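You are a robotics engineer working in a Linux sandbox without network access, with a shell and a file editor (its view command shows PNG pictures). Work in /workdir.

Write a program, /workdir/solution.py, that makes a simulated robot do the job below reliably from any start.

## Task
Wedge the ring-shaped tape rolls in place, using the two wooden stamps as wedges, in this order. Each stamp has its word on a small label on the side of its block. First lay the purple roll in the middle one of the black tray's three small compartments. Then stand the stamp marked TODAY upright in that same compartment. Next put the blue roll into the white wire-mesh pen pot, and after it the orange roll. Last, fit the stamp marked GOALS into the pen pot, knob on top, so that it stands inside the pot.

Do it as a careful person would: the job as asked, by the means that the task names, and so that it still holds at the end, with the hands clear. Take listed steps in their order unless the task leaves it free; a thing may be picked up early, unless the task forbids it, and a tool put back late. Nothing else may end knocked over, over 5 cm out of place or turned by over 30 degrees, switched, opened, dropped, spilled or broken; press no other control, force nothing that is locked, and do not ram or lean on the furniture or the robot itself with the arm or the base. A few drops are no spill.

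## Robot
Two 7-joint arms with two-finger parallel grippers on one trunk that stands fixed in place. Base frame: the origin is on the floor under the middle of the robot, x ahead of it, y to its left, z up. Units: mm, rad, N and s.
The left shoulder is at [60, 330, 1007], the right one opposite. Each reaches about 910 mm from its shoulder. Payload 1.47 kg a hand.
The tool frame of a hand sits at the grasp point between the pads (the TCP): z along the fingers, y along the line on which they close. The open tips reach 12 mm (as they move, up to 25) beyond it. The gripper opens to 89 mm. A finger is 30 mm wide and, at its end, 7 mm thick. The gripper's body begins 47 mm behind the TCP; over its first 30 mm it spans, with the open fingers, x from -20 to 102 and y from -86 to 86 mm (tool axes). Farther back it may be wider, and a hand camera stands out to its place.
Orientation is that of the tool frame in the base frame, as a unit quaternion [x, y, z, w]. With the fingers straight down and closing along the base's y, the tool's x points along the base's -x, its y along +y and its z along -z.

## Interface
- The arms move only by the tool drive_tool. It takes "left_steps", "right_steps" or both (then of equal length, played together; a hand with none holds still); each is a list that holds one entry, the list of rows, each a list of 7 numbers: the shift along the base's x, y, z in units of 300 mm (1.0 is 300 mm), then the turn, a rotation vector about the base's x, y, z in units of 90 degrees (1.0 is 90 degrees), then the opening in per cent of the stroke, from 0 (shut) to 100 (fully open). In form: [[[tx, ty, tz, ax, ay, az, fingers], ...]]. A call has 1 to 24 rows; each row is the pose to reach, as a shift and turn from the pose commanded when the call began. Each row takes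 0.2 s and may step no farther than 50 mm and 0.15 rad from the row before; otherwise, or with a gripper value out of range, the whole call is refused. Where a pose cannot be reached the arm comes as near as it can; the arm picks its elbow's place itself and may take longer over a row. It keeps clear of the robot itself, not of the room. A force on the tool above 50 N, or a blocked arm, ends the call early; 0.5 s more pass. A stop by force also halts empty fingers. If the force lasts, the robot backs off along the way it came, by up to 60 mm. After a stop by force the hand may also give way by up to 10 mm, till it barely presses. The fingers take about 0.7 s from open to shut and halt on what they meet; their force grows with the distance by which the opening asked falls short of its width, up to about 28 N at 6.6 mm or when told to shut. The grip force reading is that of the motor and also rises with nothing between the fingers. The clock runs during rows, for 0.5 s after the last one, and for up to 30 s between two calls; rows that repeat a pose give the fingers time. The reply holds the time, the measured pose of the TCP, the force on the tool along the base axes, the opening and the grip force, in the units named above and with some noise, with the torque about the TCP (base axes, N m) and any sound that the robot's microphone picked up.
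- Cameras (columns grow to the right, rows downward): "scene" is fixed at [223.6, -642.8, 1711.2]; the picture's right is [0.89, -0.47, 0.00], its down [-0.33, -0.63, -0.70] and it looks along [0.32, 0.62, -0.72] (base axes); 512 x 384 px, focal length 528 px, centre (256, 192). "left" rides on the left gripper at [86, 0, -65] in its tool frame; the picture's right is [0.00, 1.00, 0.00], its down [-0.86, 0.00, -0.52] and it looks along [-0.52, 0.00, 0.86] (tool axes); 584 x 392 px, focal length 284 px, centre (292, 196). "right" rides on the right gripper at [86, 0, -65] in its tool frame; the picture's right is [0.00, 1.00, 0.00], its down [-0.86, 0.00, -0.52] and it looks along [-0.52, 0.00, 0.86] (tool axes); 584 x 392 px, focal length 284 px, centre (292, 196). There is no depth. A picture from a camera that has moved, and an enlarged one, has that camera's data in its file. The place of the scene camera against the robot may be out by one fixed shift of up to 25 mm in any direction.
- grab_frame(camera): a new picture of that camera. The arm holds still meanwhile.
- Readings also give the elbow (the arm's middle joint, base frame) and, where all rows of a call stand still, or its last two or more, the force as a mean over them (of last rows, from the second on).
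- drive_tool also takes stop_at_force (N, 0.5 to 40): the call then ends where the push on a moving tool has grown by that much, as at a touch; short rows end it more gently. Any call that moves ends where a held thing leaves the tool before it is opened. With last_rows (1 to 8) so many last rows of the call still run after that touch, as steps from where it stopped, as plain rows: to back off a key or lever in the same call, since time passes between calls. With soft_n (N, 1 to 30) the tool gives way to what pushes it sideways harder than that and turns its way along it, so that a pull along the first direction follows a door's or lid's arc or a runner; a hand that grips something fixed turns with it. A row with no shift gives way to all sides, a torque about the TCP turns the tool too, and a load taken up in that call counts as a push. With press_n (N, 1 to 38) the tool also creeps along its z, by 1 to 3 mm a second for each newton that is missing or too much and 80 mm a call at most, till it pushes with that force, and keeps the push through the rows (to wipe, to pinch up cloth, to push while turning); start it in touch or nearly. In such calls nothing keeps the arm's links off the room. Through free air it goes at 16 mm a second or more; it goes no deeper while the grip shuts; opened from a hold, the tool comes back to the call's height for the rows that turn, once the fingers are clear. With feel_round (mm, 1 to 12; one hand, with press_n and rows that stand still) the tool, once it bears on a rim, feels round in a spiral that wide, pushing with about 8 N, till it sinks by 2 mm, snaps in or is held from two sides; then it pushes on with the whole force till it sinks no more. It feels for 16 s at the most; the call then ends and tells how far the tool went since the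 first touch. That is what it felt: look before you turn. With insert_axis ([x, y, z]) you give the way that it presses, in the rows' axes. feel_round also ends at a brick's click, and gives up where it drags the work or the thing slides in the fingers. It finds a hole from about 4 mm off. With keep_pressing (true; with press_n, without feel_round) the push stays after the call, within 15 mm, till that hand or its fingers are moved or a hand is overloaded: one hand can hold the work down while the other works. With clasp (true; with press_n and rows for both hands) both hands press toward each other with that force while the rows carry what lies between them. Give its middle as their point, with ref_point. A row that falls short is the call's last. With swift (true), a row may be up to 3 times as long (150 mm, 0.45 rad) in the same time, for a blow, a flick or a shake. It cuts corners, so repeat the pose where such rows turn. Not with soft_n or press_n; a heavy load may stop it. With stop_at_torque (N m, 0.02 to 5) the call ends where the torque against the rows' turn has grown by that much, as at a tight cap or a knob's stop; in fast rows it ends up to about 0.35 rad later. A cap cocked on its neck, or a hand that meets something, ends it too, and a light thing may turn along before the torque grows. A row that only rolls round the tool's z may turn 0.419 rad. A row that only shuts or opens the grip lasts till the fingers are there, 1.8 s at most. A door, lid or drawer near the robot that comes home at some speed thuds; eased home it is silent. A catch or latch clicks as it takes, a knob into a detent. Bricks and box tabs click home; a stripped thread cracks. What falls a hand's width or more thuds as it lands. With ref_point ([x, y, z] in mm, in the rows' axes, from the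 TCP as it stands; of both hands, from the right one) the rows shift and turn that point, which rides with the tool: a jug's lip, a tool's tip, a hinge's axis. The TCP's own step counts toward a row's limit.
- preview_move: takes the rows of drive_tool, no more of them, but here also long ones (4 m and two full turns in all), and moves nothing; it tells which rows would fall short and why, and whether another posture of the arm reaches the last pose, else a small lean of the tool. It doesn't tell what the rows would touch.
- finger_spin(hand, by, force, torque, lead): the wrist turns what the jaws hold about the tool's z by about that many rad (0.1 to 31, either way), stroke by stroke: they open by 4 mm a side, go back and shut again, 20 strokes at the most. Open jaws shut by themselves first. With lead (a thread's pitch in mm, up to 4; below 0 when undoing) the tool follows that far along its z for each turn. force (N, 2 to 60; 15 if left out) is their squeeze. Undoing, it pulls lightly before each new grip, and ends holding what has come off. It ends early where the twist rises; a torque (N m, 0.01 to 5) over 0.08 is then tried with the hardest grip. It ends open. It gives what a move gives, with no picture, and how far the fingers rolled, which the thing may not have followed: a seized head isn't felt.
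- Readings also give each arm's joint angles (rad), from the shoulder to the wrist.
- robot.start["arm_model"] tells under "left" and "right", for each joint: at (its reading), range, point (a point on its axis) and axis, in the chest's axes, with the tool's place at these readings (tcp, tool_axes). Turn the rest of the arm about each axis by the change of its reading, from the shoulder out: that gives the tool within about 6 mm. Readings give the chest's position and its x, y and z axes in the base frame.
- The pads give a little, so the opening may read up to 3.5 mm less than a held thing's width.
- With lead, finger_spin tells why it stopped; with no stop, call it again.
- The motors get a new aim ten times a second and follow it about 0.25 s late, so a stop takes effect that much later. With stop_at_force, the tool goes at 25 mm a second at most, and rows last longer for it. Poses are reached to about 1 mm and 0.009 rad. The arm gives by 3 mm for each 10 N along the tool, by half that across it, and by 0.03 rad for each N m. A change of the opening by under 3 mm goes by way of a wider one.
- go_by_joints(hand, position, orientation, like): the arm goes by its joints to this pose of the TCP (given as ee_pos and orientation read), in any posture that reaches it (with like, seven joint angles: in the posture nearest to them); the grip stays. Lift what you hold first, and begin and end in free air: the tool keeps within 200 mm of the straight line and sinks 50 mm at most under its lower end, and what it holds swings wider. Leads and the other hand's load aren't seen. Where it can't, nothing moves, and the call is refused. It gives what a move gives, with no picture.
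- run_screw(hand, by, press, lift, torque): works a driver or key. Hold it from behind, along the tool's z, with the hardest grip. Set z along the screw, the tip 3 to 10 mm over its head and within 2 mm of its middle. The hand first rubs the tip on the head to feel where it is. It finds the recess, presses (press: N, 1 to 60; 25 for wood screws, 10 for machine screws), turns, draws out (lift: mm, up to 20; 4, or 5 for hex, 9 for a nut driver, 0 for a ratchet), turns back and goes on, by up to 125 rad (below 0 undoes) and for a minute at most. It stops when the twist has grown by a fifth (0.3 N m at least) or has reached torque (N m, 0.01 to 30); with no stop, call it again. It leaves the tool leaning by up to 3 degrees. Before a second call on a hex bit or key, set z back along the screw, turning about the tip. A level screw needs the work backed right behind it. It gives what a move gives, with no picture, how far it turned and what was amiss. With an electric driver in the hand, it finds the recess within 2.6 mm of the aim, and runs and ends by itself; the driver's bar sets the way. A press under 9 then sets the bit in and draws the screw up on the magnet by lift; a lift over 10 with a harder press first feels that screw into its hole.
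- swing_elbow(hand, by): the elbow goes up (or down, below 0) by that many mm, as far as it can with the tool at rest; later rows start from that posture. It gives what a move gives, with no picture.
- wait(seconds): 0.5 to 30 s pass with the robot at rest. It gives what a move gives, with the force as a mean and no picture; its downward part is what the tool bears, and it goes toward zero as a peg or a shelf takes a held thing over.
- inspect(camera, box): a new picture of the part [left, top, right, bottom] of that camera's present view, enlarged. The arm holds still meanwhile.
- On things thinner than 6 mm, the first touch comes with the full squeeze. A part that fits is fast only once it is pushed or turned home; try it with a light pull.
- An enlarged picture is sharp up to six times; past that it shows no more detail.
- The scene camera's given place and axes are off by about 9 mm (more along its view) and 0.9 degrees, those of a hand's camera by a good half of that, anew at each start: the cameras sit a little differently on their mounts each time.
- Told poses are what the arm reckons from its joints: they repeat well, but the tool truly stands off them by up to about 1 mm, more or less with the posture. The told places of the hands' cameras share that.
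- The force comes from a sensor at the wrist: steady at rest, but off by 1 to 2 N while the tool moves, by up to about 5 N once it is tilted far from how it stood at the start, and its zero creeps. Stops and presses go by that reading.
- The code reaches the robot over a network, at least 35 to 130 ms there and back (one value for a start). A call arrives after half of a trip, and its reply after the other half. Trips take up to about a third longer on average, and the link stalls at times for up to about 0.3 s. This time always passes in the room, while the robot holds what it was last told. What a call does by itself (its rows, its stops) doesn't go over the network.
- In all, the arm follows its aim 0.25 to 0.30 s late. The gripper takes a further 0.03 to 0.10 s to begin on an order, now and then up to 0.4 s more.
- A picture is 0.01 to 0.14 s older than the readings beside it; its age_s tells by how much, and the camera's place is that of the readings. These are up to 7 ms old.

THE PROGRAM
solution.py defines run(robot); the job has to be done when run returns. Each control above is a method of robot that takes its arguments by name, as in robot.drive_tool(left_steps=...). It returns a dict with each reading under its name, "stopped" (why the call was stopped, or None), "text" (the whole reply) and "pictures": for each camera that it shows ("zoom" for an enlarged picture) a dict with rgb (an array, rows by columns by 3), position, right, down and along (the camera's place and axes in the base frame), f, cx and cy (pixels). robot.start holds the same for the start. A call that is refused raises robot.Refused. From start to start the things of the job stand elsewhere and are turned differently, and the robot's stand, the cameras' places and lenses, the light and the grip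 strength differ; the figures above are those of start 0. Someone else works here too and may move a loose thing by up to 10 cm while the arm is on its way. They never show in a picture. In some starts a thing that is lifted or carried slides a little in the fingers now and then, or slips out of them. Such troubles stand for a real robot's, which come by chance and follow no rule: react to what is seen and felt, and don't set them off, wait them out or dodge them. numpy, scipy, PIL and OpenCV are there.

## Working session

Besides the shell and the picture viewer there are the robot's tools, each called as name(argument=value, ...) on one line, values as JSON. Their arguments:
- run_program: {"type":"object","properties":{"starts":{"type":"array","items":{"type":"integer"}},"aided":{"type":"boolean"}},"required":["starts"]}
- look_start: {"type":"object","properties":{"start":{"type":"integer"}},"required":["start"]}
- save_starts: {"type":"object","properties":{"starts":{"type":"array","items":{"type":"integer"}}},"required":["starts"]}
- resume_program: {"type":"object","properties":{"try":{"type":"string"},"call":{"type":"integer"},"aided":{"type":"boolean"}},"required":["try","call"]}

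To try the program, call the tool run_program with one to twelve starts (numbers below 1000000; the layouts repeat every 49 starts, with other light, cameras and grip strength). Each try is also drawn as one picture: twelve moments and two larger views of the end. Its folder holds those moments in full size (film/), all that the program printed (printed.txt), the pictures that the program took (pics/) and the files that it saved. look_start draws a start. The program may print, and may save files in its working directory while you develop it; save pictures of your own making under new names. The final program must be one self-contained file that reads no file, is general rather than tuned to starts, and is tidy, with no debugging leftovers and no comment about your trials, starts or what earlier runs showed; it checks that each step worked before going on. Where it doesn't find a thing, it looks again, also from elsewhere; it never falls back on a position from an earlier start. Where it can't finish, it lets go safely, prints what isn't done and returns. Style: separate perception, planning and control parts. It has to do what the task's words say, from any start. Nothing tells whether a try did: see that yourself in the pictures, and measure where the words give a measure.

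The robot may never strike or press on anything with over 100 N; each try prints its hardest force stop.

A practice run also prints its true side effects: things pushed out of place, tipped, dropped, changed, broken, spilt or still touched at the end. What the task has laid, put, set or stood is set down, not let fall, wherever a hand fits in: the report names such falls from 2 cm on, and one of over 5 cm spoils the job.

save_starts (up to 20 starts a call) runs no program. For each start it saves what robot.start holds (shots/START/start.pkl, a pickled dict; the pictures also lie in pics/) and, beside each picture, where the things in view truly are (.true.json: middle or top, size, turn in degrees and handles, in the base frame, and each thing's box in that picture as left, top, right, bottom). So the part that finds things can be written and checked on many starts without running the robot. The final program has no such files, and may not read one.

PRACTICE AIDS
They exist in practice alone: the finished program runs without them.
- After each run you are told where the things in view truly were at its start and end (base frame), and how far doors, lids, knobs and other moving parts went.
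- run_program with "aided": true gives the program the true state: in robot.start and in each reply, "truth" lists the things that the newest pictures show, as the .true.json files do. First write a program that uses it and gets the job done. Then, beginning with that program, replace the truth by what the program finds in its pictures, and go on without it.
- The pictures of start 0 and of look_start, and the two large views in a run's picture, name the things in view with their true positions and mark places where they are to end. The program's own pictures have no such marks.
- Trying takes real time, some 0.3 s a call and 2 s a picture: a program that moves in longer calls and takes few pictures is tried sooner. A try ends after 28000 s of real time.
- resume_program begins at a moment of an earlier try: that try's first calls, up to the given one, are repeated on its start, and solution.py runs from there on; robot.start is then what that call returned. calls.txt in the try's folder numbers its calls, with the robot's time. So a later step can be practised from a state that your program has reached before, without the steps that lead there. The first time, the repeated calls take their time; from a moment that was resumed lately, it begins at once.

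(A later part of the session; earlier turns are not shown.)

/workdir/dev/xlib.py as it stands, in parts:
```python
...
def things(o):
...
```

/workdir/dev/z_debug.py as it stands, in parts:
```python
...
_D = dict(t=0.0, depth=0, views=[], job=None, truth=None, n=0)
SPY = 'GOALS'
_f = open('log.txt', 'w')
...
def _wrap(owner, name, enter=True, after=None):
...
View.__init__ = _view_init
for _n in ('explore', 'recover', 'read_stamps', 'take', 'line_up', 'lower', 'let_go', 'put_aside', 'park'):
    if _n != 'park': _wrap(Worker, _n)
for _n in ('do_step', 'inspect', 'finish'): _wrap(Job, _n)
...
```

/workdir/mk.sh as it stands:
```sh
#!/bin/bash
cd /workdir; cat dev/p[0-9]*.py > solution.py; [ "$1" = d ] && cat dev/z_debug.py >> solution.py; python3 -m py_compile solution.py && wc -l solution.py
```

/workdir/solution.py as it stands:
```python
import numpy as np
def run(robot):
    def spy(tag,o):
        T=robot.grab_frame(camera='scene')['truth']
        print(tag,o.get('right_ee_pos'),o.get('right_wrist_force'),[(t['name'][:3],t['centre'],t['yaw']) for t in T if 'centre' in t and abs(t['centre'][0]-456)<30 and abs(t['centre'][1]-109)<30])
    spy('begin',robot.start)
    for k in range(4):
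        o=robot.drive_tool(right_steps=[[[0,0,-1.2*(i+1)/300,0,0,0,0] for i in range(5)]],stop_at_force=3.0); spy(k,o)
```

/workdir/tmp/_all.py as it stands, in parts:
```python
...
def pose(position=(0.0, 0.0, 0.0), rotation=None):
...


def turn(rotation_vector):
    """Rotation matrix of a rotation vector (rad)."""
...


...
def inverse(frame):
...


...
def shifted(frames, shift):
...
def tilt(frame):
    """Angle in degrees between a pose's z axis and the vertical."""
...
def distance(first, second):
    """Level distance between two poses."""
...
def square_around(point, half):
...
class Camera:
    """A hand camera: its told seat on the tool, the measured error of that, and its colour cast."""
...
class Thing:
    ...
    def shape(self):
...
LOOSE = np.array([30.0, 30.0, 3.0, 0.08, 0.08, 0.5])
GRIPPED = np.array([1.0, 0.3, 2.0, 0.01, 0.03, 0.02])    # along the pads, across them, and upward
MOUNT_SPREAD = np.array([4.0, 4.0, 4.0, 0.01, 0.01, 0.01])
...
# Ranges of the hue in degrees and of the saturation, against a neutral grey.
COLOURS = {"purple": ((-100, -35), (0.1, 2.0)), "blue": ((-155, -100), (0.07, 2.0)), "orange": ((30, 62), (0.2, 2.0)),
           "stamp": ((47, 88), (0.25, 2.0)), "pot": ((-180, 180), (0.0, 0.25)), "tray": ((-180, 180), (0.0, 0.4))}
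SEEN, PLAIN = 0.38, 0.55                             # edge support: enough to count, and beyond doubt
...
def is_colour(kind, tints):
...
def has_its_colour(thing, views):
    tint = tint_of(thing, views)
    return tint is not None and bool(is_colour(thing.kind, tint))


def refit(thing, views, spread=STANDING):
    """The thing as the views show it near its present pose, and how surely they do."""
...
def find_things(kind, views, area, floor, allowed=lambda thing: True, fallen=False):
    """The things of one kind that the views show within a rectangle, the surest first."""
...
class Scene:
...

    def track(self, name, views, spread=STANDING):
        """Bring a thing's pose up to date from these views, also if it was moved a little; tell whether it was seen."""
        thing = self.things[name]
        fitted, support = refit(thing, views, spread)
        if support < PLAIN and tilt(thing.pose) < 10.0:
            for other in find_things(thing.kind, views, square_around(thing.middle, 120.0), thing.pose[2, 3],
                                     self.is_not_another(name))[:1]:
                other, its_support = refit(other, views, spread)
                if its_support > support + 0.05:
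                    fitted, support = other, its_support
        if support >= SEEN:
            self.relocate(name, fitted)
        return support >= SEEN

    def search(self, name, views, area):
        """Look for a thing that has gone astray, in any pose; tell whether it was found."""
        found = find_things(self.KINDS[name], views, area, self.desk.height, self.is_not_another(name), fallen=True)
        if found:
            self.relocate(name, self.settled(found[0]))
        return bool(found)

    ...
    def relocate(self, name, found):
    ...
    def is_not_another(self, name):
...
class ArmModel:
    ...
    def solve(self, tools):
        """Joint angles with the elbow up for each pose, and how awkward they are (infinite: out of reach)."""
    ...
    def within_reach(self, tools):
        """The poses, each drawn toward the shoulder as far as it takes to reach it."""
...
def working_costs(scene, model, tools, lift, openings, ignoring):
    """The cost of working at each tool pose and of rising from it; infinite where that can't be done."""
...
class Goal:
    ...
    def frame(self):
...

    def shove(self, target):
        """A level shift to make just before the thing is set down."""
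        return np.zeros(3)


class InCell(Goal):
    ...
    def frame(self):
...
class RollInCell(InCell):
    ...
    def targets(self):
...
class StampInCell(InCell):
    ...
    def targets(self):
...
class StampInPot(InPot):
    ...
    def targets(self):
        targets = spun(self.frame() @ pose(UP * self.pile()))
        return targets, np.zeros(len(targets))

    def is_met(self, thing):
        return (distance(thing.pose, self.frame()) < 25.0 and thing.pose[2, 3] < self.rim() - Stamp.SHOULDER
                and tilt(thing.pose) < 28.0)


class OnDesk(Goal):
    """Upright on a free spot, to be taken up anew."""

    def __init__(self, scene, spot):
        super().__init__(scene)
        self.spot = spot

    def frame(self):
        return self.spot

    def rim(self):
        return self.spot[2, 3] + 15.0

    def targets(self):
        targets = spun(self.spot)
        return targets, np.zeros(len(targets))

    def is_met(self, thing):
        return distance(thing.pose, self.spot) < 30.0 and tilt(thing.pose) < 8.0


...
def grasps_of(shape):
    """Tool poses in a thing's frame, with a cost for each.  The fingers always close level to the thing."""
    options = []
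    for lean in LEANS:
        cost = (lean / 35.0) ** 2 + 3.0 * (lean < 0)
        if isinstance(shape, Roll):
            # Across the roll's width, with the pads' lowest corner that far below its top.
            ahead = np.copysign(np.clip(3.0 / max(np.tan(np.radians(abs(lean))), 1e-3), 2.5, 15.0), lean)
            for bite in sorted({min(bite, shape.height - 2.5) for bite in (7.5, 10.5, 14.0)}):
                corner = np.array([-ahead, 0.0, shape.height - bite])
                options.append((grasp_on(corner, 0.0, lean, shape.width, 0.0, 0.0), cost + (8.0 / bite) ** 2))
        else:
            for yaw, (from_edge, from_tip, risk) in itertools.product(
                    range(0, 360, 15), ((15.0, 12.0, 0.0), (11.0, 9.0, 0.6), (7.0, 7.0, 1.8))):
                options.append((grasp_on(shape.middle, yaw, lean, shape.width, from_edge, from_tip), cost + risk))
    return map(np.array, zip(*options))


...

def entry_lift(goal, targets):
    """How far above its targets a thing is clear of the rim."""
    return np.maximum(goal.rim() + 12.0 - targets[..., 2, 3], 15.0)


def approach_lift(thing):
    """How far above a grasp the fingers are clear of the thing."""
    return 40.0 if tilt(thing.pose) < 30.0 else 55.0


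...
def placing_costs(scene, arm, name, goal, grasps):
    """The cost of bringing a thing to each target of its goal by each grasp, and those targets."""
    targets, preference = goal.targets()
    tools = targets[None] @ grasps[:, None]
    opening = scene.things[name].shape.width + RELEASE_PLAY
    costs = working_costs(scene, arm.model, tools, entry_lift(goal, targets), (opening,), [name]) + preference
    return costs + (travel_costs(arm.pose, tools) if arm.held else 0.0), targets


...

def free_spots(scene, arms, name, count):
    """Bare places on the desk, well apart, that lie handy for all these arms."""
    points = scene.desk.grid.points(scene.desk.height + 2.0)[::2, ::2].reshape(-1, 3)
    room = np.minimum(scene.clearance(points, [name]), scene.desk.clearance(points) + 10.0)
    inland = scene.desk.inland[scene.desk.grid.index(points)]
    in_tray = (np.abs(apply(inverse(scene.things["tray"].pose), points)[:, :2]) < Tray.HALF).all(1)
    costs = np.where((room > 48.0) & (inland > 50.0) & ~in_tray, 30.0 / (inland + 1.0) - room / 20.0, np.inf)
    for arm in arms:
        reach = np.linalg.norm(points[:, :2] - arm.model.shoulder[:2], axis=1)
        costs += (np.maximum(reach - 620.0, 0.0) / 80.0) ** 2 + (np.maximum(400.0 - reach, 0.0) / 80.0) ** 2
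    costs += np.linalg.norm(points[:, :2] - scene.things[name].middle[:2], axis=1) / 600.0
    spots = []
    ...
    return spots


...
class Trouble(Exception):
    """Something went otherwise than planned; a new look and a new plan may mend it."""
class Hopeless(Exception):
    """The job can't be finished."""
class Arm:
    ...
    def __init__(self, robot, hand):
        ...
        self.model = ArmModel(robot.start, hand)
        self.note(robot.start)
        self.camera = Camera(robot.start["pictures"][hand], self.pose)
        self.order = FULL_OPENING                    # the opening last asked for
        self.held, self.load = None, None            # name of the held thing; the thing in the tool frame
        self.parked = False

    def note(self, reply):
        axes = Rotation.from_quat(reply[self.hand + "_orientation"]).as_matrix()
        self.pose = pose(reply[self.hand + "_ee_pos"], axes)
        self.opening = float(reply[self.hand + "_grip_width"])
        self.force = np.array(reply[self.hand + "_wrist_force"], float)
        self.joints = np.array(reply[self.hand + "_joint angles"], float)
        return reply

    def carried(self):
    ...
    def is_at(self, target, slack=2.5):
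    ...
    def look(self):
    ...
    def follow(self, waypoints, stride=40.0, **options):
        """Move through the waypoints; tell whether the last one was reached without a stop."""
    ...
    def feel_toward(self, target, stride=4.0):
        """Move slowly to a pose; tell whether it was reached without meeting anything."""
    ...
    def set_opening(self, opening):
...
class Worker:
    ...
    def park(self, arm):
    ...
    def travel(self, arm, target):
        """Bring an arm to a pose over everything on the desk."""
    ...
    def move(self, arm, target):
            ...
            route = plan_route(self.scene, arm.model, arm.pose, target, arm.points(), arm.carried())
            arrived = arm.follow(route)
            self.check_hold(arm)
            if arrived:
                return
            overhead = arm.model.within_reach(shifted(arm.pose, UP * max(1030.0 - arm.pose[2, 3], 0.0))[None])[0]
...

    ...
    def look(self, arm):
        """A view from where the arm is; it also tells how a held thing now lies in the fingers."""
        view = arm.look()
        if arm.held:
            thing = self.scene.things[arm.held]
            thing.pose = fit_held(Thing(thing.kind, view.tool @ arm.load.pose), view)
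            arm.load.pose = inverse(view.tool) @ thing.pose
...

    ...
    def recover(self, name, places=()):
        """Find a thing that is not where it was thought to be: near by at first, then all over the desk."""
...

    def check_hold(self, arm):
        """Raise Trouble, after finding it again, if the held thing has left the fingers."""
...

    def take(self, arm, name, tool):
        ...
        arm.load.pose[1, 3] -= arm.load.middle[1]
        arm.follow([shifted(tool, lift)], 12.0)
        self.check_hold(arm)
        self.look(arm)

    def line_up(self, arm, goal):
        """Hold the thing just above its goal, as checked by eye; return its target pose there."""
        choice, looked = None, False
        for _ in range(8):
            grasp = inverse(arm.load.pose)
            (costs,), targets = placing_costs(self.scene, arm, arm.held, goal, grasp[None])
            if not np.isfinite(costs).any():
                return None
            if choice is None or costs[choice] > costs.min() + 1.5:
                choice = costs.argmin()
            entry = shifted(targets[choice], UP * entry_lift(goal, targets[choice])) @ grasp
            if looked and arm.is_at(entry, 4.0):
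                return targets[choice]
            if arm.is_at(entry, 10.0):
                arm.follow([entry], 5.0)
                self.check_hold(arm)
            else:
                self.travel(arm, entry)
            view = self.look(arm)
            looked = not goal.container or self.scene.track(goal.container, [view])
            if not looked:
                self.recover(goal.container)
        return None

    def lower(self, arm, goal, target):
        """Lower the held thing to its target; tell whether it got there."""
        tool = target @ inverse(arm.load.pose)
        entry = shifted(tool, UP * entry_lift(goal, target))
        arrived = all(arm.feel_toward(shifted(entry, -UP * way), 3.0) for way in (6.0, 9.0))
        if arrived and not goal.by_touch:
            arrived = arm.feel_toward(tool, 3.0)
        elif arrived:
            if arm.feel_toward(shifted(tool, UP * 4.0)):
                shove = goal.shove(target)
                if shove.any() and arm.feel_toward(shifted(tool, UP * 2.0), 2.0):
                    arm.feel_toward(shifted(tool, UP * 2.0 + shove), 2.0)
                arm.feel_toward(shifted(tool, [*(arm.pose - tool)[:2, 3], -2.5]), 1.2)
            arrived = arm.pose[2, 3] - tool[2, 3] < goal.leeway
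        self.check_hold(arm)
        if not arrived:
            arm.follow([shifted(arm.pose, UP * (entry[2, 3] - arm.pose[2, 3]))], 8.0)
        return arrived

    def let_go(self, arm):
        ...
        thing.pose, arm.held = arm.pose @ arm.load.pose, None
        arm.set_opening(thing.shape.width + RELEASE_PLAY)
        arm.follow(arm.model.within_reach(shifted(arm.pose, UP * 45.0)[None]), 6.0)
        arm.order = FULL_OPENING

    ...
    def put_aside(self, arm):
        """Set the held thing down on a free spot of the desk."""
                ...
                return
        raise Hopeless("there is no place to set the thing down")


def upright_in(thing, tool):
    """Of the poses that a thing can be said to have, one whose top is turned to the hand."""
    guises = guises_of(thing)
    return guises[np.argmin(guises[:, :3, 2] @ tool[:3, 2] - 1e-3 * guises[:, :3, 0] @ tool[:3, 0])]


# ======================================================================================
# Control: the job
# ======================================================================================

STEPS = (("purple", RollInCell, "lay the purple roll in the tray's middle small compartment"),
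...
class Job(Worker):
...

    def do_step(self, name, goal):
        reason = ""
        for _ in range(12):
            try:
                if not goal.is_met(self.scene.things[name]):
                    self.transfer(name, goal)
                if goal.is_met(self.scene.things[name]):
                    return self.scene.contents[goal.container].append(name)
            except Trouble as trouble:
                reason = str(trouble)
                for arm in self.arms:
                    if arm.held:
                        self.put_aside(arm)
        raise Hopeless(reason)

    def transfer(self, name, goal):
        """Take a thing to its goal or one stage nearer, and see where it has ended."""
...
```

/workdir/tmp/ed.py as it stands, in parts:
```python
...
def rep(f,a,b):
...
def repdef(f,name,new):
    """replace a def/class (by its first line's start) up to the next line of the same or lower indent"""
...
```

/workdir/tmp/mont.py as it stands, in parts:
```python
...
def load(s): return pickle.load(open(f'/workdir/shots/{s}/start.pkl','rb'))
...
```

```bash
cd /workdir; cat > tmp/e2.py <<'E'
from ed import *
rep('p4','''COLOURS = {"purple": ((-100, -35), (0.1, 2.0)), "blue": ((-155, -100), (0.07, 2.0)), "orange": ((30, 62), (0.2, 2.0)),
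           "stamp": ((47, 88), (0.25, 2.0)),''','''COLOURS = {"purple": ((-103, -35), (0.1, 2.0)), "blue": ((-160, -103), (0.07, 2.0)), "orange": ((10, 66), (0.13, 2.0)),
           "stamp": ((45, 90), (0.22, 2.0)),''')
rep('p4','return tint is not None and bool(is_colour(thing.kind, tint))','return tint is None or bool(is_colour(thing.kind, tint))')
rep('p3','GRIPPED =','UNMOVED = np.array([0.25, 0.25, 0.01, 1e-4, 1e-4, 0.004])\nGRIPPED =')
repdef('p4','def track','''
    def track(self, name, views, spread=STANDING):
        """Bring a thing's pose up to date from these views, also if it was moved a little; tell whether it was seen."""
        thing = self.things[name]
        fitted, support = refit(thing, views, spread)
        if support < PLAIN and tilt(thing.pose) < 10.0:
            for other in find_things(thing.kind, views, square_around(thing.middle, 120.0), thing.pose[2, 3],
                                     self.is_not_another(name))[:1]:
                other, its_support = refit(other, views, spread)
                if its_support > max(support, 0.3) + 0.15:
                    fitted, support = other, its_support
        if support < SEEN:
            return False
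        if name in self.contents and distance(fitted.pose, thing.pose) < 3.0:
            # What a partly hidden container does not show of its place stays as it was known.
            steady, its_support = refit(thing, views, UNMOVED)
            fitted = steady if its_support > support - 0.08 else fitted
        self.relocate(name, fitted)
        return True
''')
# goals: way in
rep('p5','''    def shove(self, target):
        """A level shift to make just before the thing is set down."""''','''    def entry(self, targets):
        """The poses above the targets in which the thing is well clear of the rim."""
        return shifted(targets, np.maximum(self.rim() + 12.0 - targets[..., 2:3, 3], 15.0) * UP)

    def ways_in(self, target):
        """Series of poses, any one of which leads the thing from its entry past the rim."""
        return [[shifted(self.entry(target), -UP * way) for way in (6.0, 9.0)]]

    def shove(self, target):
        """A level shift to make just before the thing is set down."""''')
rep('p5','''        return targets, np.zeros(len(targets))

    def is_met(self, thing):
        return (distance(thing.pose, self.frame()) < 25.0''','''        return targets, np.zeros(len(targets))

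    def ways_in(self, target):
        """The block barely passes the rim: one end dips in and finds the wall, then the other end follows."""
        mouth = shifted(target, UP * (self.rim() - target[2, 3]))
        stages = ((-3.5, 10.0, 9.0), (-3.5, -0.5, 9.0), (1.3, -0.5, 9.0), (1.3, -12.0, 7.0), (0.0, -16.0, 0.0))
        return [[mouth @ pose((end * along, 0.0, up), turn([0.0, end * np.radians(dip), 0.0]))
                 for along, up, dip in stages] for end in (-1, 1)]

    def is_met(self, thing):
        return (distance(thing.pose, self.frame()) < 25.0''')
repdef('p5','def entry_lift','')
rep('p5','''    costs = working_costs(scene, arm.model, tools, entry_lift(goal, targets), (opening,), [name]) + preference''','''    lifts = (goal.entry(targets) - targets)[:, 2, 3]
    costs = working_costs(scene, arm.model, tools, lifts, (opening,), [name]) + preference''')
rep('p5','((15.0, 12.0, 0.0), (11.0, 9.0, 0.6), (7.0, 7.0, 1.8))','((15.0, 19.0, 0.0), (15.0, 13.0, 0.6), (11.0, 10.0, 1.4), (7.0, 7.0, 2.8))')
rep('p5','''            for yaw, (from_edge, from_tip, risk) in itertools.product(
                    range(0, 360, 15), ((15.0, 19.0, 0.0), (15.0, 13.0, 0.6), (11.0, 10.0, 1.4), (7.0, 7.0, 2.8))):''','''            holds = ((15.0, 19.0, 0.0), (15.0, 13.0, 0.6), (11.0, 10.0, 1.4), (7.0, 7.0, 2.8))
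            for yaw, (from_edge, from_tip, risk) in itertools.product(range(0, 360, 15), holds):''')
rep('p5','return 40.0 if tilt(thing.pose) < 30.0 else 55.0','return 45.0 if tilt(thing.pose) < 30.0 else 55.0')
rep('p5','''    """Upright on a free spot, to be taken up anew."""
''','''    """Upright on a free spot, to be taken up anew."""

    leeway = 30.0
''')
rep('p5','def free_spots','''def plan_way_in(arm, goal, target):
    """The tool poses that lead the held thing past the rim, by the way that suits the arm best."""
    ways = [np.array(way) @ inverse(arm.load.pose) for way in goal.ways_in(target)]
    return min(ways, key=lambda tools: np.minimum(arm.model.solve(tools)[1], 20.0).sum())


def free_spots''')
# control
rep('p6','''        self.note(robot.start)
        self.camera = Camera(robot.start["pictures"][hand], self.pose)
        self.order = FULL_OPENING                    # the opening last asked for
        self.held, self.load = None, None            # name of the held thing; the thing in the tool frame
        self.parked = False
''','''        self.order = FULL_OPENING                    # the opening last asked for
        self.held, self.load = None, None            # name of the held thing; the thing in the tool frame
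        self.parked = False
        self.note(robot.start)
        self.camera = Camera(robot.start["pictures"][hand], self.pose)
''')
rep('p6','''        self.force = np.array(reply[self.hand + "_wrist_force"], float)
        self.joints = np.array(reply[self.hand + "_joint angles"], float)
        return reply
''','''        if self.held and self.is_empty():
            raise Trouble(f"the {self.held} thing slipped out")
        return reply

    def is_empty(self):
        return self.opening < 5.0
''')
rep('p6','''            arrived = arm.follow(route)
            self.check_hold(arm)
            if arrived:
''','''            if arm.follow(route):
''')
repdef('p6','def check_hold','')
rep('p6','''        arm.follow([shifted(tool, lift)], 12.0)
        self.check_hold(arm)
        self.look(arm)
''','''        arm.follow([shifted(tool, lift)], 12.0)
        self.look(arm)
''')
repdef('p6','def line_up','''
    def line_up(self, arm, goal):
        """Hold the thing just above its goal, as checked by eye; return its target pose there."""
        choice, looked, seen_from_aside = None, False, False
        for _ in range(8):
            grasp = inverse(arm.load.pose)
            (costs,), targets = placing_costs(self.scene, arm, arm.held, goal, grasp[None])
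            if not np.isfinite(costs).any():
                return None
            if choice is None or costs[choice] > costs.min() + 1.5:
                choice = costs.argmin()
            entry = goal.entry(targets[choice]) @ grasp
            if looked and arm.is_at(entry, 4.0):
                return targets[choice]
            if arm.is_at(entry, 10.0):
                arm.follow([entry], 5.0)
            else:
                self.travel(arm, entry)
            view = self.look(arm)
            looked = not goal.container or self.scene.track(goal.container, [view]) or seen_from_aside
            if not looked:
                self.recover(goal.container)
                seen_from_aside = True
        return None
''')
repdef('p6','def lower','''
    def lower(self, arm, goal, target):
        """Lower the held thing to its target; tell whether it got there."""
        tool, entry = target @ inverse(arm.load.pose), arm.pose
        arrived = all(arm.feel_toward(stage, 3.0) for stage in plan_way_in(arm, goal, target))
        if arrived and not goal.by_touch:
            arrived = arm.feel_toward(tool, 3.0)
        elif arrived:
            if arm.feel_toward(shifted(tool, UP * 4.0)):
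                shove = goal.shove(target)
                if shove.any() and arm.feel_toward(shifted(tool, UP * 2.0), 2.0):
                    arm.feel_toward(shifted(tool, UP * 2.0 + shove), 2.0)
                arm.feel_toward(shifted(tool, [*(arm.pose - tool)[:2, 3], -3.5]), 1.2)
            arrived = arm.pose[2, 3] - tool[2, 3] < goal.leeway
        if not arrived:
            arm.follow([shifted(arm.pose, UP * (entry[2, 3] - arm.pose[2, 3]))], 8.0)
        return arrived
''')
rep('p6','arm.set_opening(thing.shape.width + RELEASE_PLAY)\n        arm.follow(arm.model.within_reach(shifted(arm.pose, UP * 45.0)[None]), 6.0)','arm.set_opening(thing.shape.width + RELEASE_PLAY)\n        arm.follow(arm.model.within_reach(shifted(arm.pose, UP * 50.0)[None]), 6.0)')
rep('p6','''        raise Hopeless("there is no place to set the thing down")
''','''        raise Hopeless("there is no place to set the thing down")

    def free_hands(self):
        """Set down whatever is still held, and find whatever has slipped out."""
        for arm in self.arms:
            if arm.held and arm.is_empty():
                name, arm.held, arm.order = arm.held, None, 60.0
                last_seen = self.scene.things[name].middle
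                self.scene.things[name].pose = arm.pose @ arm.load.pose
                self.recover(name, [last_seen])
            elif arm.held:
                self.put_aside(arm)
''')
repdef('p6','def do_step','''
    def do_step(self, name, goal):
        reason = ""
        for _ in range(16):
            try:
                self.free_hands()
                if not goal.is_met(self.scene.things[name]):
                    self.transfer(name, goal)
                if goal.is_met(self.scene.things[name]):
                    return self.scene.contents[goal.container].append(name)
            except Trouble as trouble:
                reason = str(trouble)
        raise Hopeless(reason)
''')
rep('p6','''                if arm.held:
                    self.put_aside(arm)
                self.park(arm)''','''                self.free_hands()
                self.park(arm)''')
rep('z_',"SPY = 'GOALS'","SPY = None")
rep('z_',"'put_aside', 'park'):\n    if _n != 'park': _wrap(Worker, _n)","'put_aside'): _wrap(Worker, _n)")
E
cd tmp; python3 e2.py; cd ..; ./mk.sh d; python3 tmp/t13.py 3 0 25; python3 tmp/t11.py 2>&1 | tail -30
```

```text
1916 solution.py
3 pur r0 c4.2 o16 | TOD r0 c2.0 | blu l0 c3.3 d-3 | ora l0 c4.2 | GOA r10 c2.7 10s
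0 pur r44 c8.8 o16 | TOD r20 c1.2 | blu l44 c4.9 d-3 | ora l36 c7.8 | GOA r0 c10.5 relay | GOA l36 c6.5 23s
25 pur r36 c9.2 o16 | TOD r0 c0.7 | blu l10 c3.6 d-3 | ora l0 c4.6 | GOA r0 c6.8 relay | GOA l10 c2.7 27s
0 [] mean [-0.19 -0.17  0.02] dev 0.8 14.8s
3 [] mean [-0.04 -0.03 -0.24] dev 0.7 14.5s
4 [] mean [-0.33  0.21 -0.42] dev 0.8 13.5s
6 [] mean [-0.45  0.22 -0.39] dev 1.0 12.8s
11 [] mean [ 0.29 -0.76  0.5 ] dev 0.8 13.9s
13 [] mean [-0.18  0.25  0.03] dev 0.8 13.9s
25 [] mean [-0.63  0.51  0.08] dev 1.0 14.2s
28 [] mean [-0.03  0.12  0.2 ] dev 0.6 12.3s
31 [] mean [-0.04 -0.35 -0.06] dev 1.1 13.9s
35 [] mean [-0.22 -0.29  0.62] dev 0.8 13.1s
36 [] mean [ 0.58 -0.14  0.41] dev 0.9 13.4s
39 [] mean [-0.28 -0.14 -0.23] dev 1.1 11.7s
```

```bash
cd /workdir; cat > tmp/e3.py <<'E'
from ed import *
rep('p5','((-3.5, 10.0, 9.0), (-3.5, -0.5, 9.0), (1.3, -0.5, 9.0), (1.3, -12.0, 7.0), (0.0, -16.0, 0.0))','((-3.5, 10.0, 9.0), (-3.5, -1.5, 9.0), (1.0, -1.5, 9.0), (-0.3, -12.0, 7.0), (0.0, -16.0, 0.0))')
E
cd tmp; python3 e3.py; cd ..; ./mk.sh d
```

```text
1916 solution.py
```

run_program(starts=[2,4,5,6,7,8,10,11,12,13,14,15], aided=true)

```text
start 2: the program ran to its end; ended at 243 s after 126 calls; force stops 0; side effects: none; picture: runs/013_start2/film.png
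truly, at the start (base frame, mm): washi tape roll middle [779.0, -325.0, 760.0], turned 7.0 degrees; tray top [726.0, 43.0, 754.0], turned 153.0 degrees; rubber stamp middle [565.0, -242.0, 789.0], turned -7.0 degrees; washi tape roll middle [536.0, 305.0, 757.0], turned 170.0 degrees; pen pot middle [663.0, 291.0, 799.0], turned -69.0 degrees; washi tape roll middle [438.0, 348.0, 755.0], turned -69.0 degrees; rubber stamp middle [563.0, -449.0, 789.0], turned 167.0 degrees; pen pot top [663.0, 291.0, 754.0], turned -69.0 degrees
truly, at the end (base frame, mm): washi tape roll middle [746.0, 32.0, 764.0], turned 29.0 degrees; tray top [726.0, 42.0, 754.0], turned 153.0 degrees; rubber stamp middle [714.0, 49.0, 793.0], turned 62.0 degrees; washi tape roll middle [662.0, 289.0, 761.0], turned 167.0 degrees; pen pot middle [663.0, 290.0, 799.0], turned -69.0 degrees; washi tape roll middle [662.0, 289.0, 774.0], turned -70.0 degrees; rubber stamp middle [664.0, 291.0, 818.0], turned -135.0 degrees; pen pot top [663.0, 290.0, 754.0], turned -69.0 degrees
truly, parts that move: pink sticker book cover turns from 0 (shut) to 180 (open) degrees: -0 at the start, -0 to -0 on the way, -0 at the end; key ring turns from 0 (shut) to 120 (open) degrees: -3.5 at the start, -3.5 to -3.5 on the way, -3.5 at the end; zip pull turns from 0 (shut) to 25 (open) degrees: -5.5 at the start, -5.5 to -5.5 on the way, -5.5 at the end; white memo book cover turns from 0 (shut) to 180 (open) degrees: -0 at the start, -0 to -0 on the way, -0 at the end; yellow notebook cover turns from 0 (shut) to 180 (open) degrees: 0 at the start, 0 to 0 on the way, 0 at the end; grey notebook cover turns from 0 (shut) to 180 (open) degrees: -0 at the start, -0 to -0 on the way, -0 at the end

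start 4: the program ran to its end; ended at 253 s after 133 calls; force stops 0; side effects: none; picture: runs/013_start4/film.png
truly, at the start (base frame, mm): washi tape roll middle [799.0, -81.0, 760.0], turned -7.0 degrees; tray top [546.0, -110.0, 754.0], turned -6.0 degrees; rubber stamp middle [647.0, -400.0, 789.0], turned -153.0 degrees; washi tape roll middle [627.0, 361.0, 757.0], turned -114.0 degrees; pen pot middle [617.0, 228.0, 799.0], turned -180.0 degrees; washi tape roll middle [555.0, 456.0, 755.0], turned -98.0 degrees; rubber stamp middle [431.0, -537.0, 789.0], turned -93.0 degrees; pen pot top [617.0, 228.0, 754.0], turned -180.0 degrees; drawer tray middle [553.0, -37.0, 767.0], turned -6.0 degrees
truly, at the end (base frame, mm): washi tape roll middle [567.0, -114.0, 764.0], turned 31.0 degrees; tray top [546.0, -111.0, 754.0], turned -6.0 degrees; rubber stamp middle [531.0, -110.0, 793.0], turned -96.0 degrees; washi tape roll middle [616.0, 228.0, 761.0], turned -120.0 degrees; pen pot middle [616.0, 229.0, 799.0], turned 180.0 degrees; washi tape roll middle [617.0, 228.0, 774.0], turned -93.0 degrees; rubber stamp middle [617.0, 228.0, 818.0], turned -15.0 degrees; pen pot top [616.0, 229.0, 754.0], turned 180.0 degrees
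truly, parts that move: pink sticker book cover turns from 0 (shut) to 180 (open) degrees: -0 at the start, -0 to -0 on the way, -0 at the end; white memo book cover turns from 0 (shut) to 180 (open) degrees: -0 at the start, -0 to -0 on the way, -0 at the end; yellow notebook cover turns from 0 (shut) to 180 (open) degrees: 0 at the start, 0 to 0 on the way, 0 at the end; grey notebook cover turns from 0 (shut) to 180 (open) degrees: -0 at the start, -0 to -0 on the way, -0 at the end; acrylic charm turns from 0 (shut) to 120 (open) degrees: -6.6 at the start, -6.6 to -6.6 on the way, -6.6 at the end

start 5: the program ran to its end; ended at 278 s after 149 calls; force stops 0; side effects: none; picture: runs/013_start5/film.png
truly, at the start (base frame, mm): washi tape roll middle [732.0, -378.0, 760.0], turned -16.0 degrees; tray top [629.0, -113.0, 754.0], turned 76.0 degrees; rubber stamp middle [412.0, -460.0, 789.0], turned -74.0 degrees; washi tape roll middle [442.0, 231.0, 757.0], turned -91.0 degrees; pen pot middle [808.0, 61.0, 799.0], turned 116.0 degrees; washi tape roll middle [496.0, 436.0, 755.0], turned -58.0 degrees; rubber stamp middle [440.0, -354.0, 789.0], turned 105.0 degrees; pen pot top [808.0, 61.0, 754.0], turned 116.0 degrees; drawer tray middle [558.0, -95.0, 767.0], turned 76.0 degrees
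truly, at the end (base frame, mm): washi tape roll middle [622.0, -136.0, 764.0], turned -1.0 degrees; tray top [628.0, -113.0, 754.0], turned 76.0 degrees; rubber stamp middle [632.0, -101.0, 793.0], turned -14.0 degrees; pen pot middle [807.0, 61.0, 799.0], turned 117.0 degrees; washi tape roll middle [805.0, 63.0, 774.0], turned -99.0 degrees; rubber stamp middle [807.0, 61.0, 818.0], turned 120.0 degrees
truly, parts that move: pink sticker book cover turns from 0 (shut) to 180 (open) degrees: -0 at the start, -0 to -0 on the way, -0 at the end; zip pull turns from 0 (shut) to 25 (open) degrees: -5.5 at the start, -5.5 to -5.5 on the way, -5.5 at the end; grey notebook cover turns from 0 (shut) to 180 (open) degrees: -0 at the start, -0 to -0 on the way, -0 at the end; lobster clasp turns from 0 (shut) to 110 (open) degrees: -1.4 at the start, -1.4 to -1.4 on the way, -1.4 at the end; key ring turns from 0 (shut) to 120 (open) degrees: -3.5 at the start, -3.5 to -3.5 on the way, -3.5 at the end; black sticker album cover turns from 0 (shut) to 180 (open) degrees: -0 at the start, -0 to -0 on the way, -0 at the end; white memo book cover turns from 0 (shut) to 180 (open) degrees: -0 at the start, -0 to -0 on the way, -0 at the end; yellow notebook cover turns from 0 (shut) to 180 (open) degrees: 0 at the start, 0 to 0 on the way, 0 at the end

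start 6: the program ran to its end; ended at 244 s after 130 calls; force stops 0; side effects: none; picture: runs/013_start6/film.png
truly, at the start (base frame, mm): washi tape roll middle [667.0, -265.0, 760.0], turned 57.0 degrees; tray top [751.0, 22.0, 754.0], turned 162.0 degrees; rubber stamp middle [492.0, -340.0, 789.0], turned -86.0 degrees; washi tape roll middle [539.0, 262.0, 757.0], turned 161.0 degrees; pen pot middle [659.0, 273.0, 799.0], turned -86.0 degrees; washi tape roll middle [589.0, 471.0, 755.0], turned -139.0 degrees; rubber stamp middle [558.0, -449.0, 789.0], turned -79.0 degrees; pen pot top [659.0, 273.0, 754.0], turned -86.0 degrees
truly, at the end (base frame, mm): washi tape roll middle [732.0, 29.0, 764.0], turned 54.0 degrees; tray top [751.0, 22.0, 754.0], turned 162.0 degrees; rubber stamp middle [768.0, 17.0, 793.0], turned -109.0 degrees; washi tape roll middle [658.0, 272.0, 761.0], turned 157.0 degrees; pen pot middle [659.0, 273.0, 799.0], turned -86.0 degrees; washi tape roll middle [657.0, 273.0, 774.0], turned -141.0 degrees; rubber stamp middle [572.0, -517.0, 765.0], turned 140.0 degrees; pen pot top [659.0, 273.0, 754.0], turned -86.0 degrees
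truly, parts that move: pink sticker book cover turns from 0 (shut) to 180 (open) degrees: -0 at the start, -0 to -0 on the way, -0 at the end; key ring turns from 0 (shut) to 120 (open) degrees: -3.5 at the start, -3.5 to -3.5 on the way, -3.5 at the end; zip pull turns from 0 (shut) to 25 (open) degrees: -5.5 at the start, -5.5 to -5.5 on the way, -5.5 at the end; white memo book cover turns from 0 (shut) to 180 (open) degrees: -0 at the start, -0 to -0 on the way, -0 at the end; black sticker album cover turns from 0 (shut) to 180 (open) degrees: -0 at the start, -0 to -0 on the way, -0 at the end; yellow notebook cover turns from 0 (shut) to 180 (open) degrees: 0 at the start, 0 to 0 on the way, 0 at the end; grey notebook cover turns from 0 (shut) to 180 (open) degrees: -0 at the start, -0 to -0 on the way, -0 at the end
Stopped: the GOALS thing or its place is out of reach
Not done: fit the GOALS stamp into the pen pot

start 7: the program ran to its end; ended at 249 s after 128 calls; force stops 0; side effects: none; picture: runs/013_start7/film.png
truly, at the start (base frame, mm): washi tape roll middle [593.0, -288.0, 760.0], turned 80.0 degrees; tray top [625.0, 15.0, 754.0], turned -167.0 degrees; rubber stamp middle [586.0, -461.0, 789.0], turned -38.0 degrees; washi tape roll middle [554.0, 187.0, 757.0], turned 130.0 degrees; pen pot middle [657.0, 252.0, 799.0], turned 8.0 degrees; washi tape roll middle [496.0, 445.0, 755.0], turned -78.0 degrees; rubber stamp middle [483.0, -532.0, 789.0], turned 35.0 degrees; pen pot top [657.0, 252.0, 754.0], turned 8.0 degrees
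truly, at the end (base frame, mm): washi tape roll middle [601.0, 10.0, 764.0], turned 93.0 degrees; tray top [624.0, 14.0, 754.0], turned -166.0 degrees; rubber stamp middle [635.0, 19.0, 793.0], turned 104.0 degrees; washi tape roll middle [656.0, 252.0, 761.0], turned 134.0 degrees; pen pot middle [657.0, 252.0, 799.0], turned 8.0 degrees; washi tape roll middle [658.0, 255.0, 774.0], turned -81.0 degrees; rubber stamp middle [658.0, 253.0, 818.0], turned 105.0 degrees; pen pot top [657.0, 252.0, 754.0], turned 8.0 degrees
truly, parts that move: pink sticker book cover turns from 0 (shut) to 180 (open) degrees: -0 at the start, -0 to -0 on the way, -0 at the end; key ring turns from 0 (shut) to 120 (open) degrees: -3.5 at the start, -3.5 to -3.5 on the way, -3.5 at the end; zip pull turns from 0 (shut) to 25 (open) degrees: -5.5 at the start, -5.5 to -5.5 on the way, -5.5 at the end; white memo book cover turns from 0 (shut) to 180 (open) degrees: -0 at the start, -0 to -0 on the way, -0 at the end; yellow notebook cover turns from 0 (shut) to 180 (open) degrees: 0 at the start, 0 to 0 on the way, 0 at the end; grey notebook cover turns from 0 (shut) to 180 (open) degrees: -0 at the start, -0 to -0 on the way, -0 at the end

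start 8: the program ran to its end; ended at 249 s after 133 calls; force stops 0; side effects: none; picture: runs/013_start8/film.png
truly, at the start (base frame, mm): washi tape roll middle [551.0, -225.0, 760.0], turned 157.0 degrees; tray top [712.0, -31.0, 754.0], turned 86.0 degrees; rubber stamp middle [582.0, -384.0, 789.0], turned -5.0 degrees; washi tape roll middle [470.0, 204.0, 757.0], turned -65.0 degrees; pen pot middle [517.0, 360.0, 799.0], turned 32.0 degrees; washi tape roll middle [397.0, 504.0, 755.0], turned -43.0 degrees; rubber stamp middle [452.0, -529.0, 789.0], turned 116.0 degrees; drawer tray middle [639.0, -26.0, 767.0], turned 86.0 degrees
truly, at the end (base frame, mm): washi tape roll middle [714.0, -8.0, 764.0], turned -162.0 degrees; tray top [712.0, -31.0, 754.0], turned 86.0 degrees; rubber stamp middle [712.0, -44.0, 793.0], turned -4.0 degrees; washi tape roll middle [516.0, 359.0, 761.0], turned -70.0 degrees; pen pot middle [517.0, 360.0, 799.0], turned 31.0 degrees; washi tape roll middle [516.0, 359.0, 774.0], turned -42.0 degrees; rubber stamp middle [518.0, 360.0, 818.0], turned -164.0 degrees; pen pot top [517.0, 360.0, 754.0], turned 31.0 degrees
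truly, parts that move: pink sticker book cover turns from 0 (shut) to 180 (open) degrees: -0 at the start, -0 to -0 on the way, -0 at the end; zip pull turns from 0 (shut) to 25 (open) degrees: -5.5 at the start, -5.5 to -5.5 on the way, -5.5 at the end; yellow notebook cover turns from 0 (shut) to 180 (open) degrees: 0 at the start, 0 to 0 on the way, 0 at the end; key ring turns from 0 (shut) to 120 (open) degrees: -3.5 at the start, -3.5 to -3.5 on the way, -3.5 at the end; lobster clasp turns from 0 (shut) to 110 (open) degrees: -1.4 at the start, -1.4 to -1.4 on the way, -1.4 at the end; white memo book cover turns from 0 (shut) to 180 (open) degrees: -0 at the start, -0 to -0 on the way, -0 at the end; black sticker album cover turns from 0 (shut) to 180 (open) degrees: -0 at the start, -0 to -0 on the way, -0 at the end; grey notebook cover turns from 0 (shut) to 180 (open) degrees: -0 at the start, -0 to -0 on the way, -0 at the end

start 10: the program ran to its end; ended at 309 s after 151 calls; force stops 0; side effects: none; picture: runs/013_start10/film.png
truly, at the start (base frame, mm): washi tape roll middle [743.0, -247.0, 760.0], turned -7.0 degrees; tray top [815.0, 46.0, 754.0], turned 153.0 degrees; rubber stamp middle [494.0, -364.0, 789.0], turned 10.0 degrees; washi tape roll middle [537.0, 146.0, 757.0], turned -53.0 degrees; pen pot middle [700.0, 276.0, 799.0], turned 170.0 degrees; washi tape roll middle [547.0, 316.0, 755.0], turned -73.0 degrees; rubber stamp middle [644.0, -597.0, 789.0], turned 7.0 degrees; pen pot top [700.0, 276.0, 754.0], turned 170.0 degrees
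truly, at the end (base frame, mm): washi tape roll middle [836.0, 37.0, 764.0], turned 75.0 degrees; tray top [815.0, 46.0, 754.0], turned 153.0 degrees; rubber stamp middle [804.0, 53.0, 793.0], turned 65.0 degrees; pen pot middle [699.0, 275.0, 799.0], turned 169.0 degrees; washi tape roll middle [698.0, 275.0, 774.0], turned -86.0 degrees; rubber stamp middle [699.0, 276.0, 818.0], turned 14.0 degrees; pen pot top [699.0, 275.0, 754.0], turned 169.0 degrees
truly, parts that move: pink sticker book cover turns from 0 (shut) to 180 (open) degrees: -0 at the start, -0 to -0 on the way, -0 at the end; white memo book cover turns from 0 (shut) to 180 (open) degrees: -0 at the start, -0 to -0 on the way, -0 at the end; yellow notebook cover turns from 0 (shut) to 180 (open) degrees: 0 at the start, 0 to 0 on the way, 0 at the end; grey notebook cover turns from 0 (shut) to 180 (open) degrees: -0 at the start, -0 to -0 on the way, -0 at the end

start 11: the program ran to its end; ended at 390 s after 197 calls; force stops 0; side effects: none; picture: runs/013_start11/film.png
truly, at the start (base frame, mm): washi tape roll middle [667.0, -345.0, 760.0], turned 130.0 degrees; tray top [582.0, -150.0, 754.0], turned -35.0 degrees; rubber stamp middle [672.0, -488.0, 789.0], turned -8.0 degrees; washi tape roll middle [492.0, 227.0, 757.0], turned -92.0 degrees; pen pot middle [913.0, 101.0, 799.0], turned 177.0 degrees; washi tape roll middle [487.0, 473.0, 755.0], turned -134.0 degrees; rubber stamp middle [497.0, -516.0, 789.0], turned -80.0 degrees; pen pot top [913.0, 101.0, 754.0], turned 177.0 degrees; drawer tray middle [624.0, -90.0, 767.0], turned -35.0 degrees
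truly, at the end (base frame, mm): washi tape roll middle [563.0, -137.0, 764.0], turned 156.0 degrees; tray top [582.0, -149.0, 754.0], turned -35.0 degrees; rubber stamp middle [592.0, -157.0, 793.0], turned 55.0 degrees; washi tape roll middle [913.0, 103.0, 761.0], turned -95.0 degrees; pen pot middle [913.0, 101.0, 799.0], turned 177.0 degrees; washi tape roll middle [910.0, 104.0, 774.0], turned -161.0 degrees; rubber stamp middle [912.0, 100.0, 818.0], turned 105.0 degrees; pen pot top [913.0, 101.0, 754.0], turned 177.0 degrees
truly, parts that move: yellow notebook cover turns from 0 (shut) to 180 (open) degrees: 0 at the start, 0 to 0 on the way, 0 at the end; grey notebook cover turns from 0 (shut) to 180 (open) degrees: -0 at the start, -0 to -0 on the way, -0 at the end; black sticker album cover turns from 0 (shut) to 180 (open) degrees: -0 at the start, -0 to -0 on the way, -0 at the end; white memo book cover turns from 0 (shut) to 180 (open) degrees: -0 at the start, -0 to -0 on the way, -0 at the end; pink sticker book cover turns from 0 (shut) to 180 (open) degrees: -0 at the start, -0 to -0 on the way, -0 at the end

start 12: the program ran to its end; ended at 234 s after 115 calls; force stops 0; side effects: none; picture: runs/013_start12/film.png
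truly, at the start (base frame, mm): washi tape roll middle [657.0, -286.0, 760.0], turned 2.0 degrees; tray top [726.0, 40.0, 754.0], turned 160.0 degrees; rubber stamp middle [417.0, -139.0, 789.0], turned -138.0 degrees; washi tape roll middle [476.0, 253.0, 757.0], turned -165.0 degrees; pen pot middle [512.0, 426.0, 799.0], turned -44.0 degrees; washi tape roll middle [387.0, 357.0, 755.0], turned 42.0 degrees; rubber stamp middle [390.0, -590.0, 789.0], turned 169.0 degrees; pen pot top [512.0, 426.0, 754.0], turned -44.0 degrees
truly, at the end (base frame, mm): washi tape roll middle [705.0, 49.0, 764.0], turned 74.0 degrees; tray top [726.0, 40.0, 754.0], turned 160.0 degrees; rubber stamp middle [738.0, 36.0, 793.0], turned -109.0 degrees; washi tape roll middle [512.0, 427.0, 761.0], turned -164.0 degrees; pen pot middle [512.0, 426.0, 799.0], turned -44.0 degrees; washi tape roll middle [511.0, 427.0, 774.0], turned 47.0 degrees; rubber stamp middle [598.0, -228.0, 765.0], turned 148.0 degrees; pen pot top [512.0, 426.0, 754.0], turned -44.0 degrees
truly, parts that move: pink sticker book cover turns from 0 (shut) to 180 (open) degrees: -0 at the start, -0 to -0 on the way, -0 at the end; yellow notebook cover turns from 0 (shut) to 180 (open) degrees: 0 at the start, 0 to 0 on the way, 0 at the end; key ring turns from 0 (shut) to 120 (open) degrees: -3.5 at the start, -3.5 to -3.5 on the way, -3.5 at the end; zip pull turns from 0 (shut) to 25 (open) degrees: -5.5 at the start, -5.5 to -5.5 on the way, -5.5 at the end; lobster clasp turns from 0 (shut) to 110 (open) degrees: -1.4 at the start, -1.4 to -1.4 on the way, -1.4 at the end; white memo book cover turns from 0 (shut) to 180 (open) degrees: -0 at the start, -0 to -0 on the way, -0 at the end; black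 sticker album cover turns from 0 (shut) to 180 (open) degrees: -0 at the start, -0 to -0 on the way, -0 at the end; grey notebook cover turns from 0 (shut) to 180 (open) degrees: -0 at the start, -0 to -0 on the way, -0 at the end
Stopped: the GOALS thing or its place is out of reach
Not done: fit the GOALS stamp into the pen pot

start 13: the program ran to its end; ended at 247 s after 130 calls; force stops 0; side effects: none; picture: runs/013_start13/film.png
truly, at the start (base frame, mm): washi tape roll middle [660.0, -234.0, 760.0], turned -97.0 degrees; tray top [710.0, 6.0, 754.0], turned -102.0 degrees; rubber stamp middle [555.0, -440.0, 789.0], turned -77.0 degrees; washi tape roll middle [482.0, 141.0, 757.0], turned 24.0 degrees; pen pot middle [544.0, 319.0, 799.0], turned 21.0 degrees; washi tape roll middle [537.0, 467.0, 755.0], turned 83.0 degrees; rubber stamp middle [480.0, -411.0, 789.0], turned -63.0 degrees; pen pot top [544.0, 319.0, 754.0], turned 21.0 degrees
truly, at the end (base frame, mm): washi tape roll middle [704.0, -16.0, 764.0], turned -69.0 degrees; tray top [710.0, 6.0, 754.0], turned -102.0 degrees; rubber stamp middle [712.0, 19.0, 793.0], turned -13.0 degrees; washi tape roll middle [543.0, 318.0, 761.0], turned 21.0 degrees; pen pot middle [544.0, 319.0, 799.0], turned 21.0 degrees; washi tape roll middle [544.0, 318.0, 774.0], turned 79.0 degrees; rubber stamp middle [543.0, 319.0, 818.0], turned 75.0 degrees; pen pot top [544.0, 319.0, 754.0], turned 21.0 degrees
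truly, parts that move: pink sticker book cover turns from 0 (shut) to 180 (open) degrees: -0 at the start, -0 to -0 on the way, -0 at the end; key ring turns from 0 (shut) to 120 (open) degrees: -3.5 at the start, -3.5 to -3.5 on the way, -3.5 at the end; white memo book cover turns from 0 (shut) to 180 (open) degrees: -0 at the start, -0 to -0 on the way, -0 at the end; yellow notebook cover turns from 0 (shut) to 180 (open) degrees: 0 at the start, 0 to 0 on the way, 0 at the end; grey notebook cover turns from 0 (shut) to 180 (open) degrees: -0 at the start, -0 to -0 on the way, -0 at the end

start 14: the program ran to its end; ended at 308 s after 163 calls; force stops 0; side effects: none; picture: runs/013_start14/film.png
truly, at the start (base frame, mm): washi tape roll middle [717.0, -266.0, 760.0], turned -7.0 degrees; tray top [735.0, 18.0, 754.0], turned -169.0 degrees; rubber stamp middle [651.0, -376.0, 789.0], turned -127.0 degrees; washi tape roll middle [557.0, 258.0, 757.0], turned 36.0 degrees; pen pot middle [691.0, 202.0, 799.0], turned 18.0 degrees; washi tape roll middle [472.0, 431.0, 755.0], turned -173.0 degrees; rubber stamp middle [631.0, -481.0, 789.0], turned 53.0 degrees; pen pot top [691.0, 202.0, 754.0], turned 18.0 degrees
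truly, at the end (base frame, mm): washi tape roll middle [711.0, 12.0, 764.0], turned -23.0 degrees; tray top [734.0, 17.0, 754.0], turned -169.0 degrees; rubber stamp middle [746.0, 19.0, 793.0], turned -78.0 degrees; pen pot middle [691.0, 202.0, 799.0], turned 18.0 degrees; washi tape roll middle [689.0, 200.0, 774.0], turned 144.0 degrees; rubber stamp middle [691.0, 201.0, 818.0], turned 121.0 degrees; pen pot top [691.0, 202.0, 754.0], turned 18.0 degrees
truly, parts that move: pink sticker book cover turns from 0 (shut) to 180 (open) degrees: -0 at the start, -0 to -0 on the way, -0 at the end; key ring turns from 0 (shut) to 120 (open) degrees: -3.5 at the start, -3.5 to -3.5 on the way, -3.5 at the end; white memo book cover turns from 0 (shut) to 180 (open) degrees: -0 at the start, -0 to -0 on the way, -0 at the end; yellow notebook cover turns from 0 (shut) to 180 (open) degrees: 0 at the start, 0 to 0 on the way, 0 at the end; grey notebook cover turns from 0 (shut) to 180 (open) degrees: -0 at the start, -0 to -0 on the way, -0 at the end

start 15: the program ran to its end; ended at 248 s after 126 calls; force stops 0; side effects: none; picture: runs/013_start15/film.png
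truly, at the start (base frame, mm): washi tape roll middle [664.0, -428.0, 760.0], turned 174.0 degrees; tray top [558.0, -77.0, 754.0], turned 178.0 degrees; rubber stamp middle [727.0, -348.0, 789.0], turned -173.0 degrees; washi tape roll middle [595.0, 190.0, 757.0], turned -126.0 degrees; pen pot middle [605.0, 75.0, 799.0], turned 53.0 degrees; washi tape roll middle [576.0, 368.0, 755.0], turned -40.0 degrees; rubber stamp middle [504.0, -601.0, 789.0], turned -5.0 degrees; pen pot top [605.0, 75.0, 754.0], turned 53.0 degrees
truly, at the end (base frame, mm): washi tape roll middle [534.0, -76.0, 764.0], turned 158.0 degrees; tray top [558.0, -77.0, 754.0], turned 178.0 degrees; rubber stamp middle [571.0, -77.0, 793.0], turned -91.0 degrees; washi tape roll middle [604.0, 75.0, 761.0], turned -125.0 degrees; pen pot middle [604.0, 74.0, 799.0], turned 53.0 degrees; washi tape roll middle [604.0, 75.0, 774.0], turned -41.0 degrees; rubber stamp middle [605.0, 75.0, 818.0], turned 15.0 degrees; pen pot top [604.0, 74.0, 754.0], turned 53.0 degrees
truly, parts that move: yellow notebook cover turns from 0 (shut) to 180 (open) degrees: 0 at the start, 0 to 0 on the way, 0 at the end; zip pull turns from 0 (shut) to 25 (open) degrees: -5.5 at the start, -5.5 to -5.5 on the way, -5.5 at the end; grey notebook cover turns from 0 (shut) to 180 (open) degrees: -0 at the start, -0 to -0 on the way, -0 at the end; key ring turns from 0 (shut) to 120 (open) degrees: -3.5 at the start, -3.5 to -3.5 on the way, -3.5 at the end; black sticker album cover turns from 0 (shut) to 180 (open) degrees: -0 at the start, -0 to -0 on the way, -0 at the end; white memo book cover turns from 0 (shut) to 180 (open) degrees: -0 at the start, -0 to -0 on the way, -0 at the end; pink sticker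 book cover turns from 0 (shut) to 180 (open) degrees: -0 at the start, -0 to -0 on the way, -0 at the end
```

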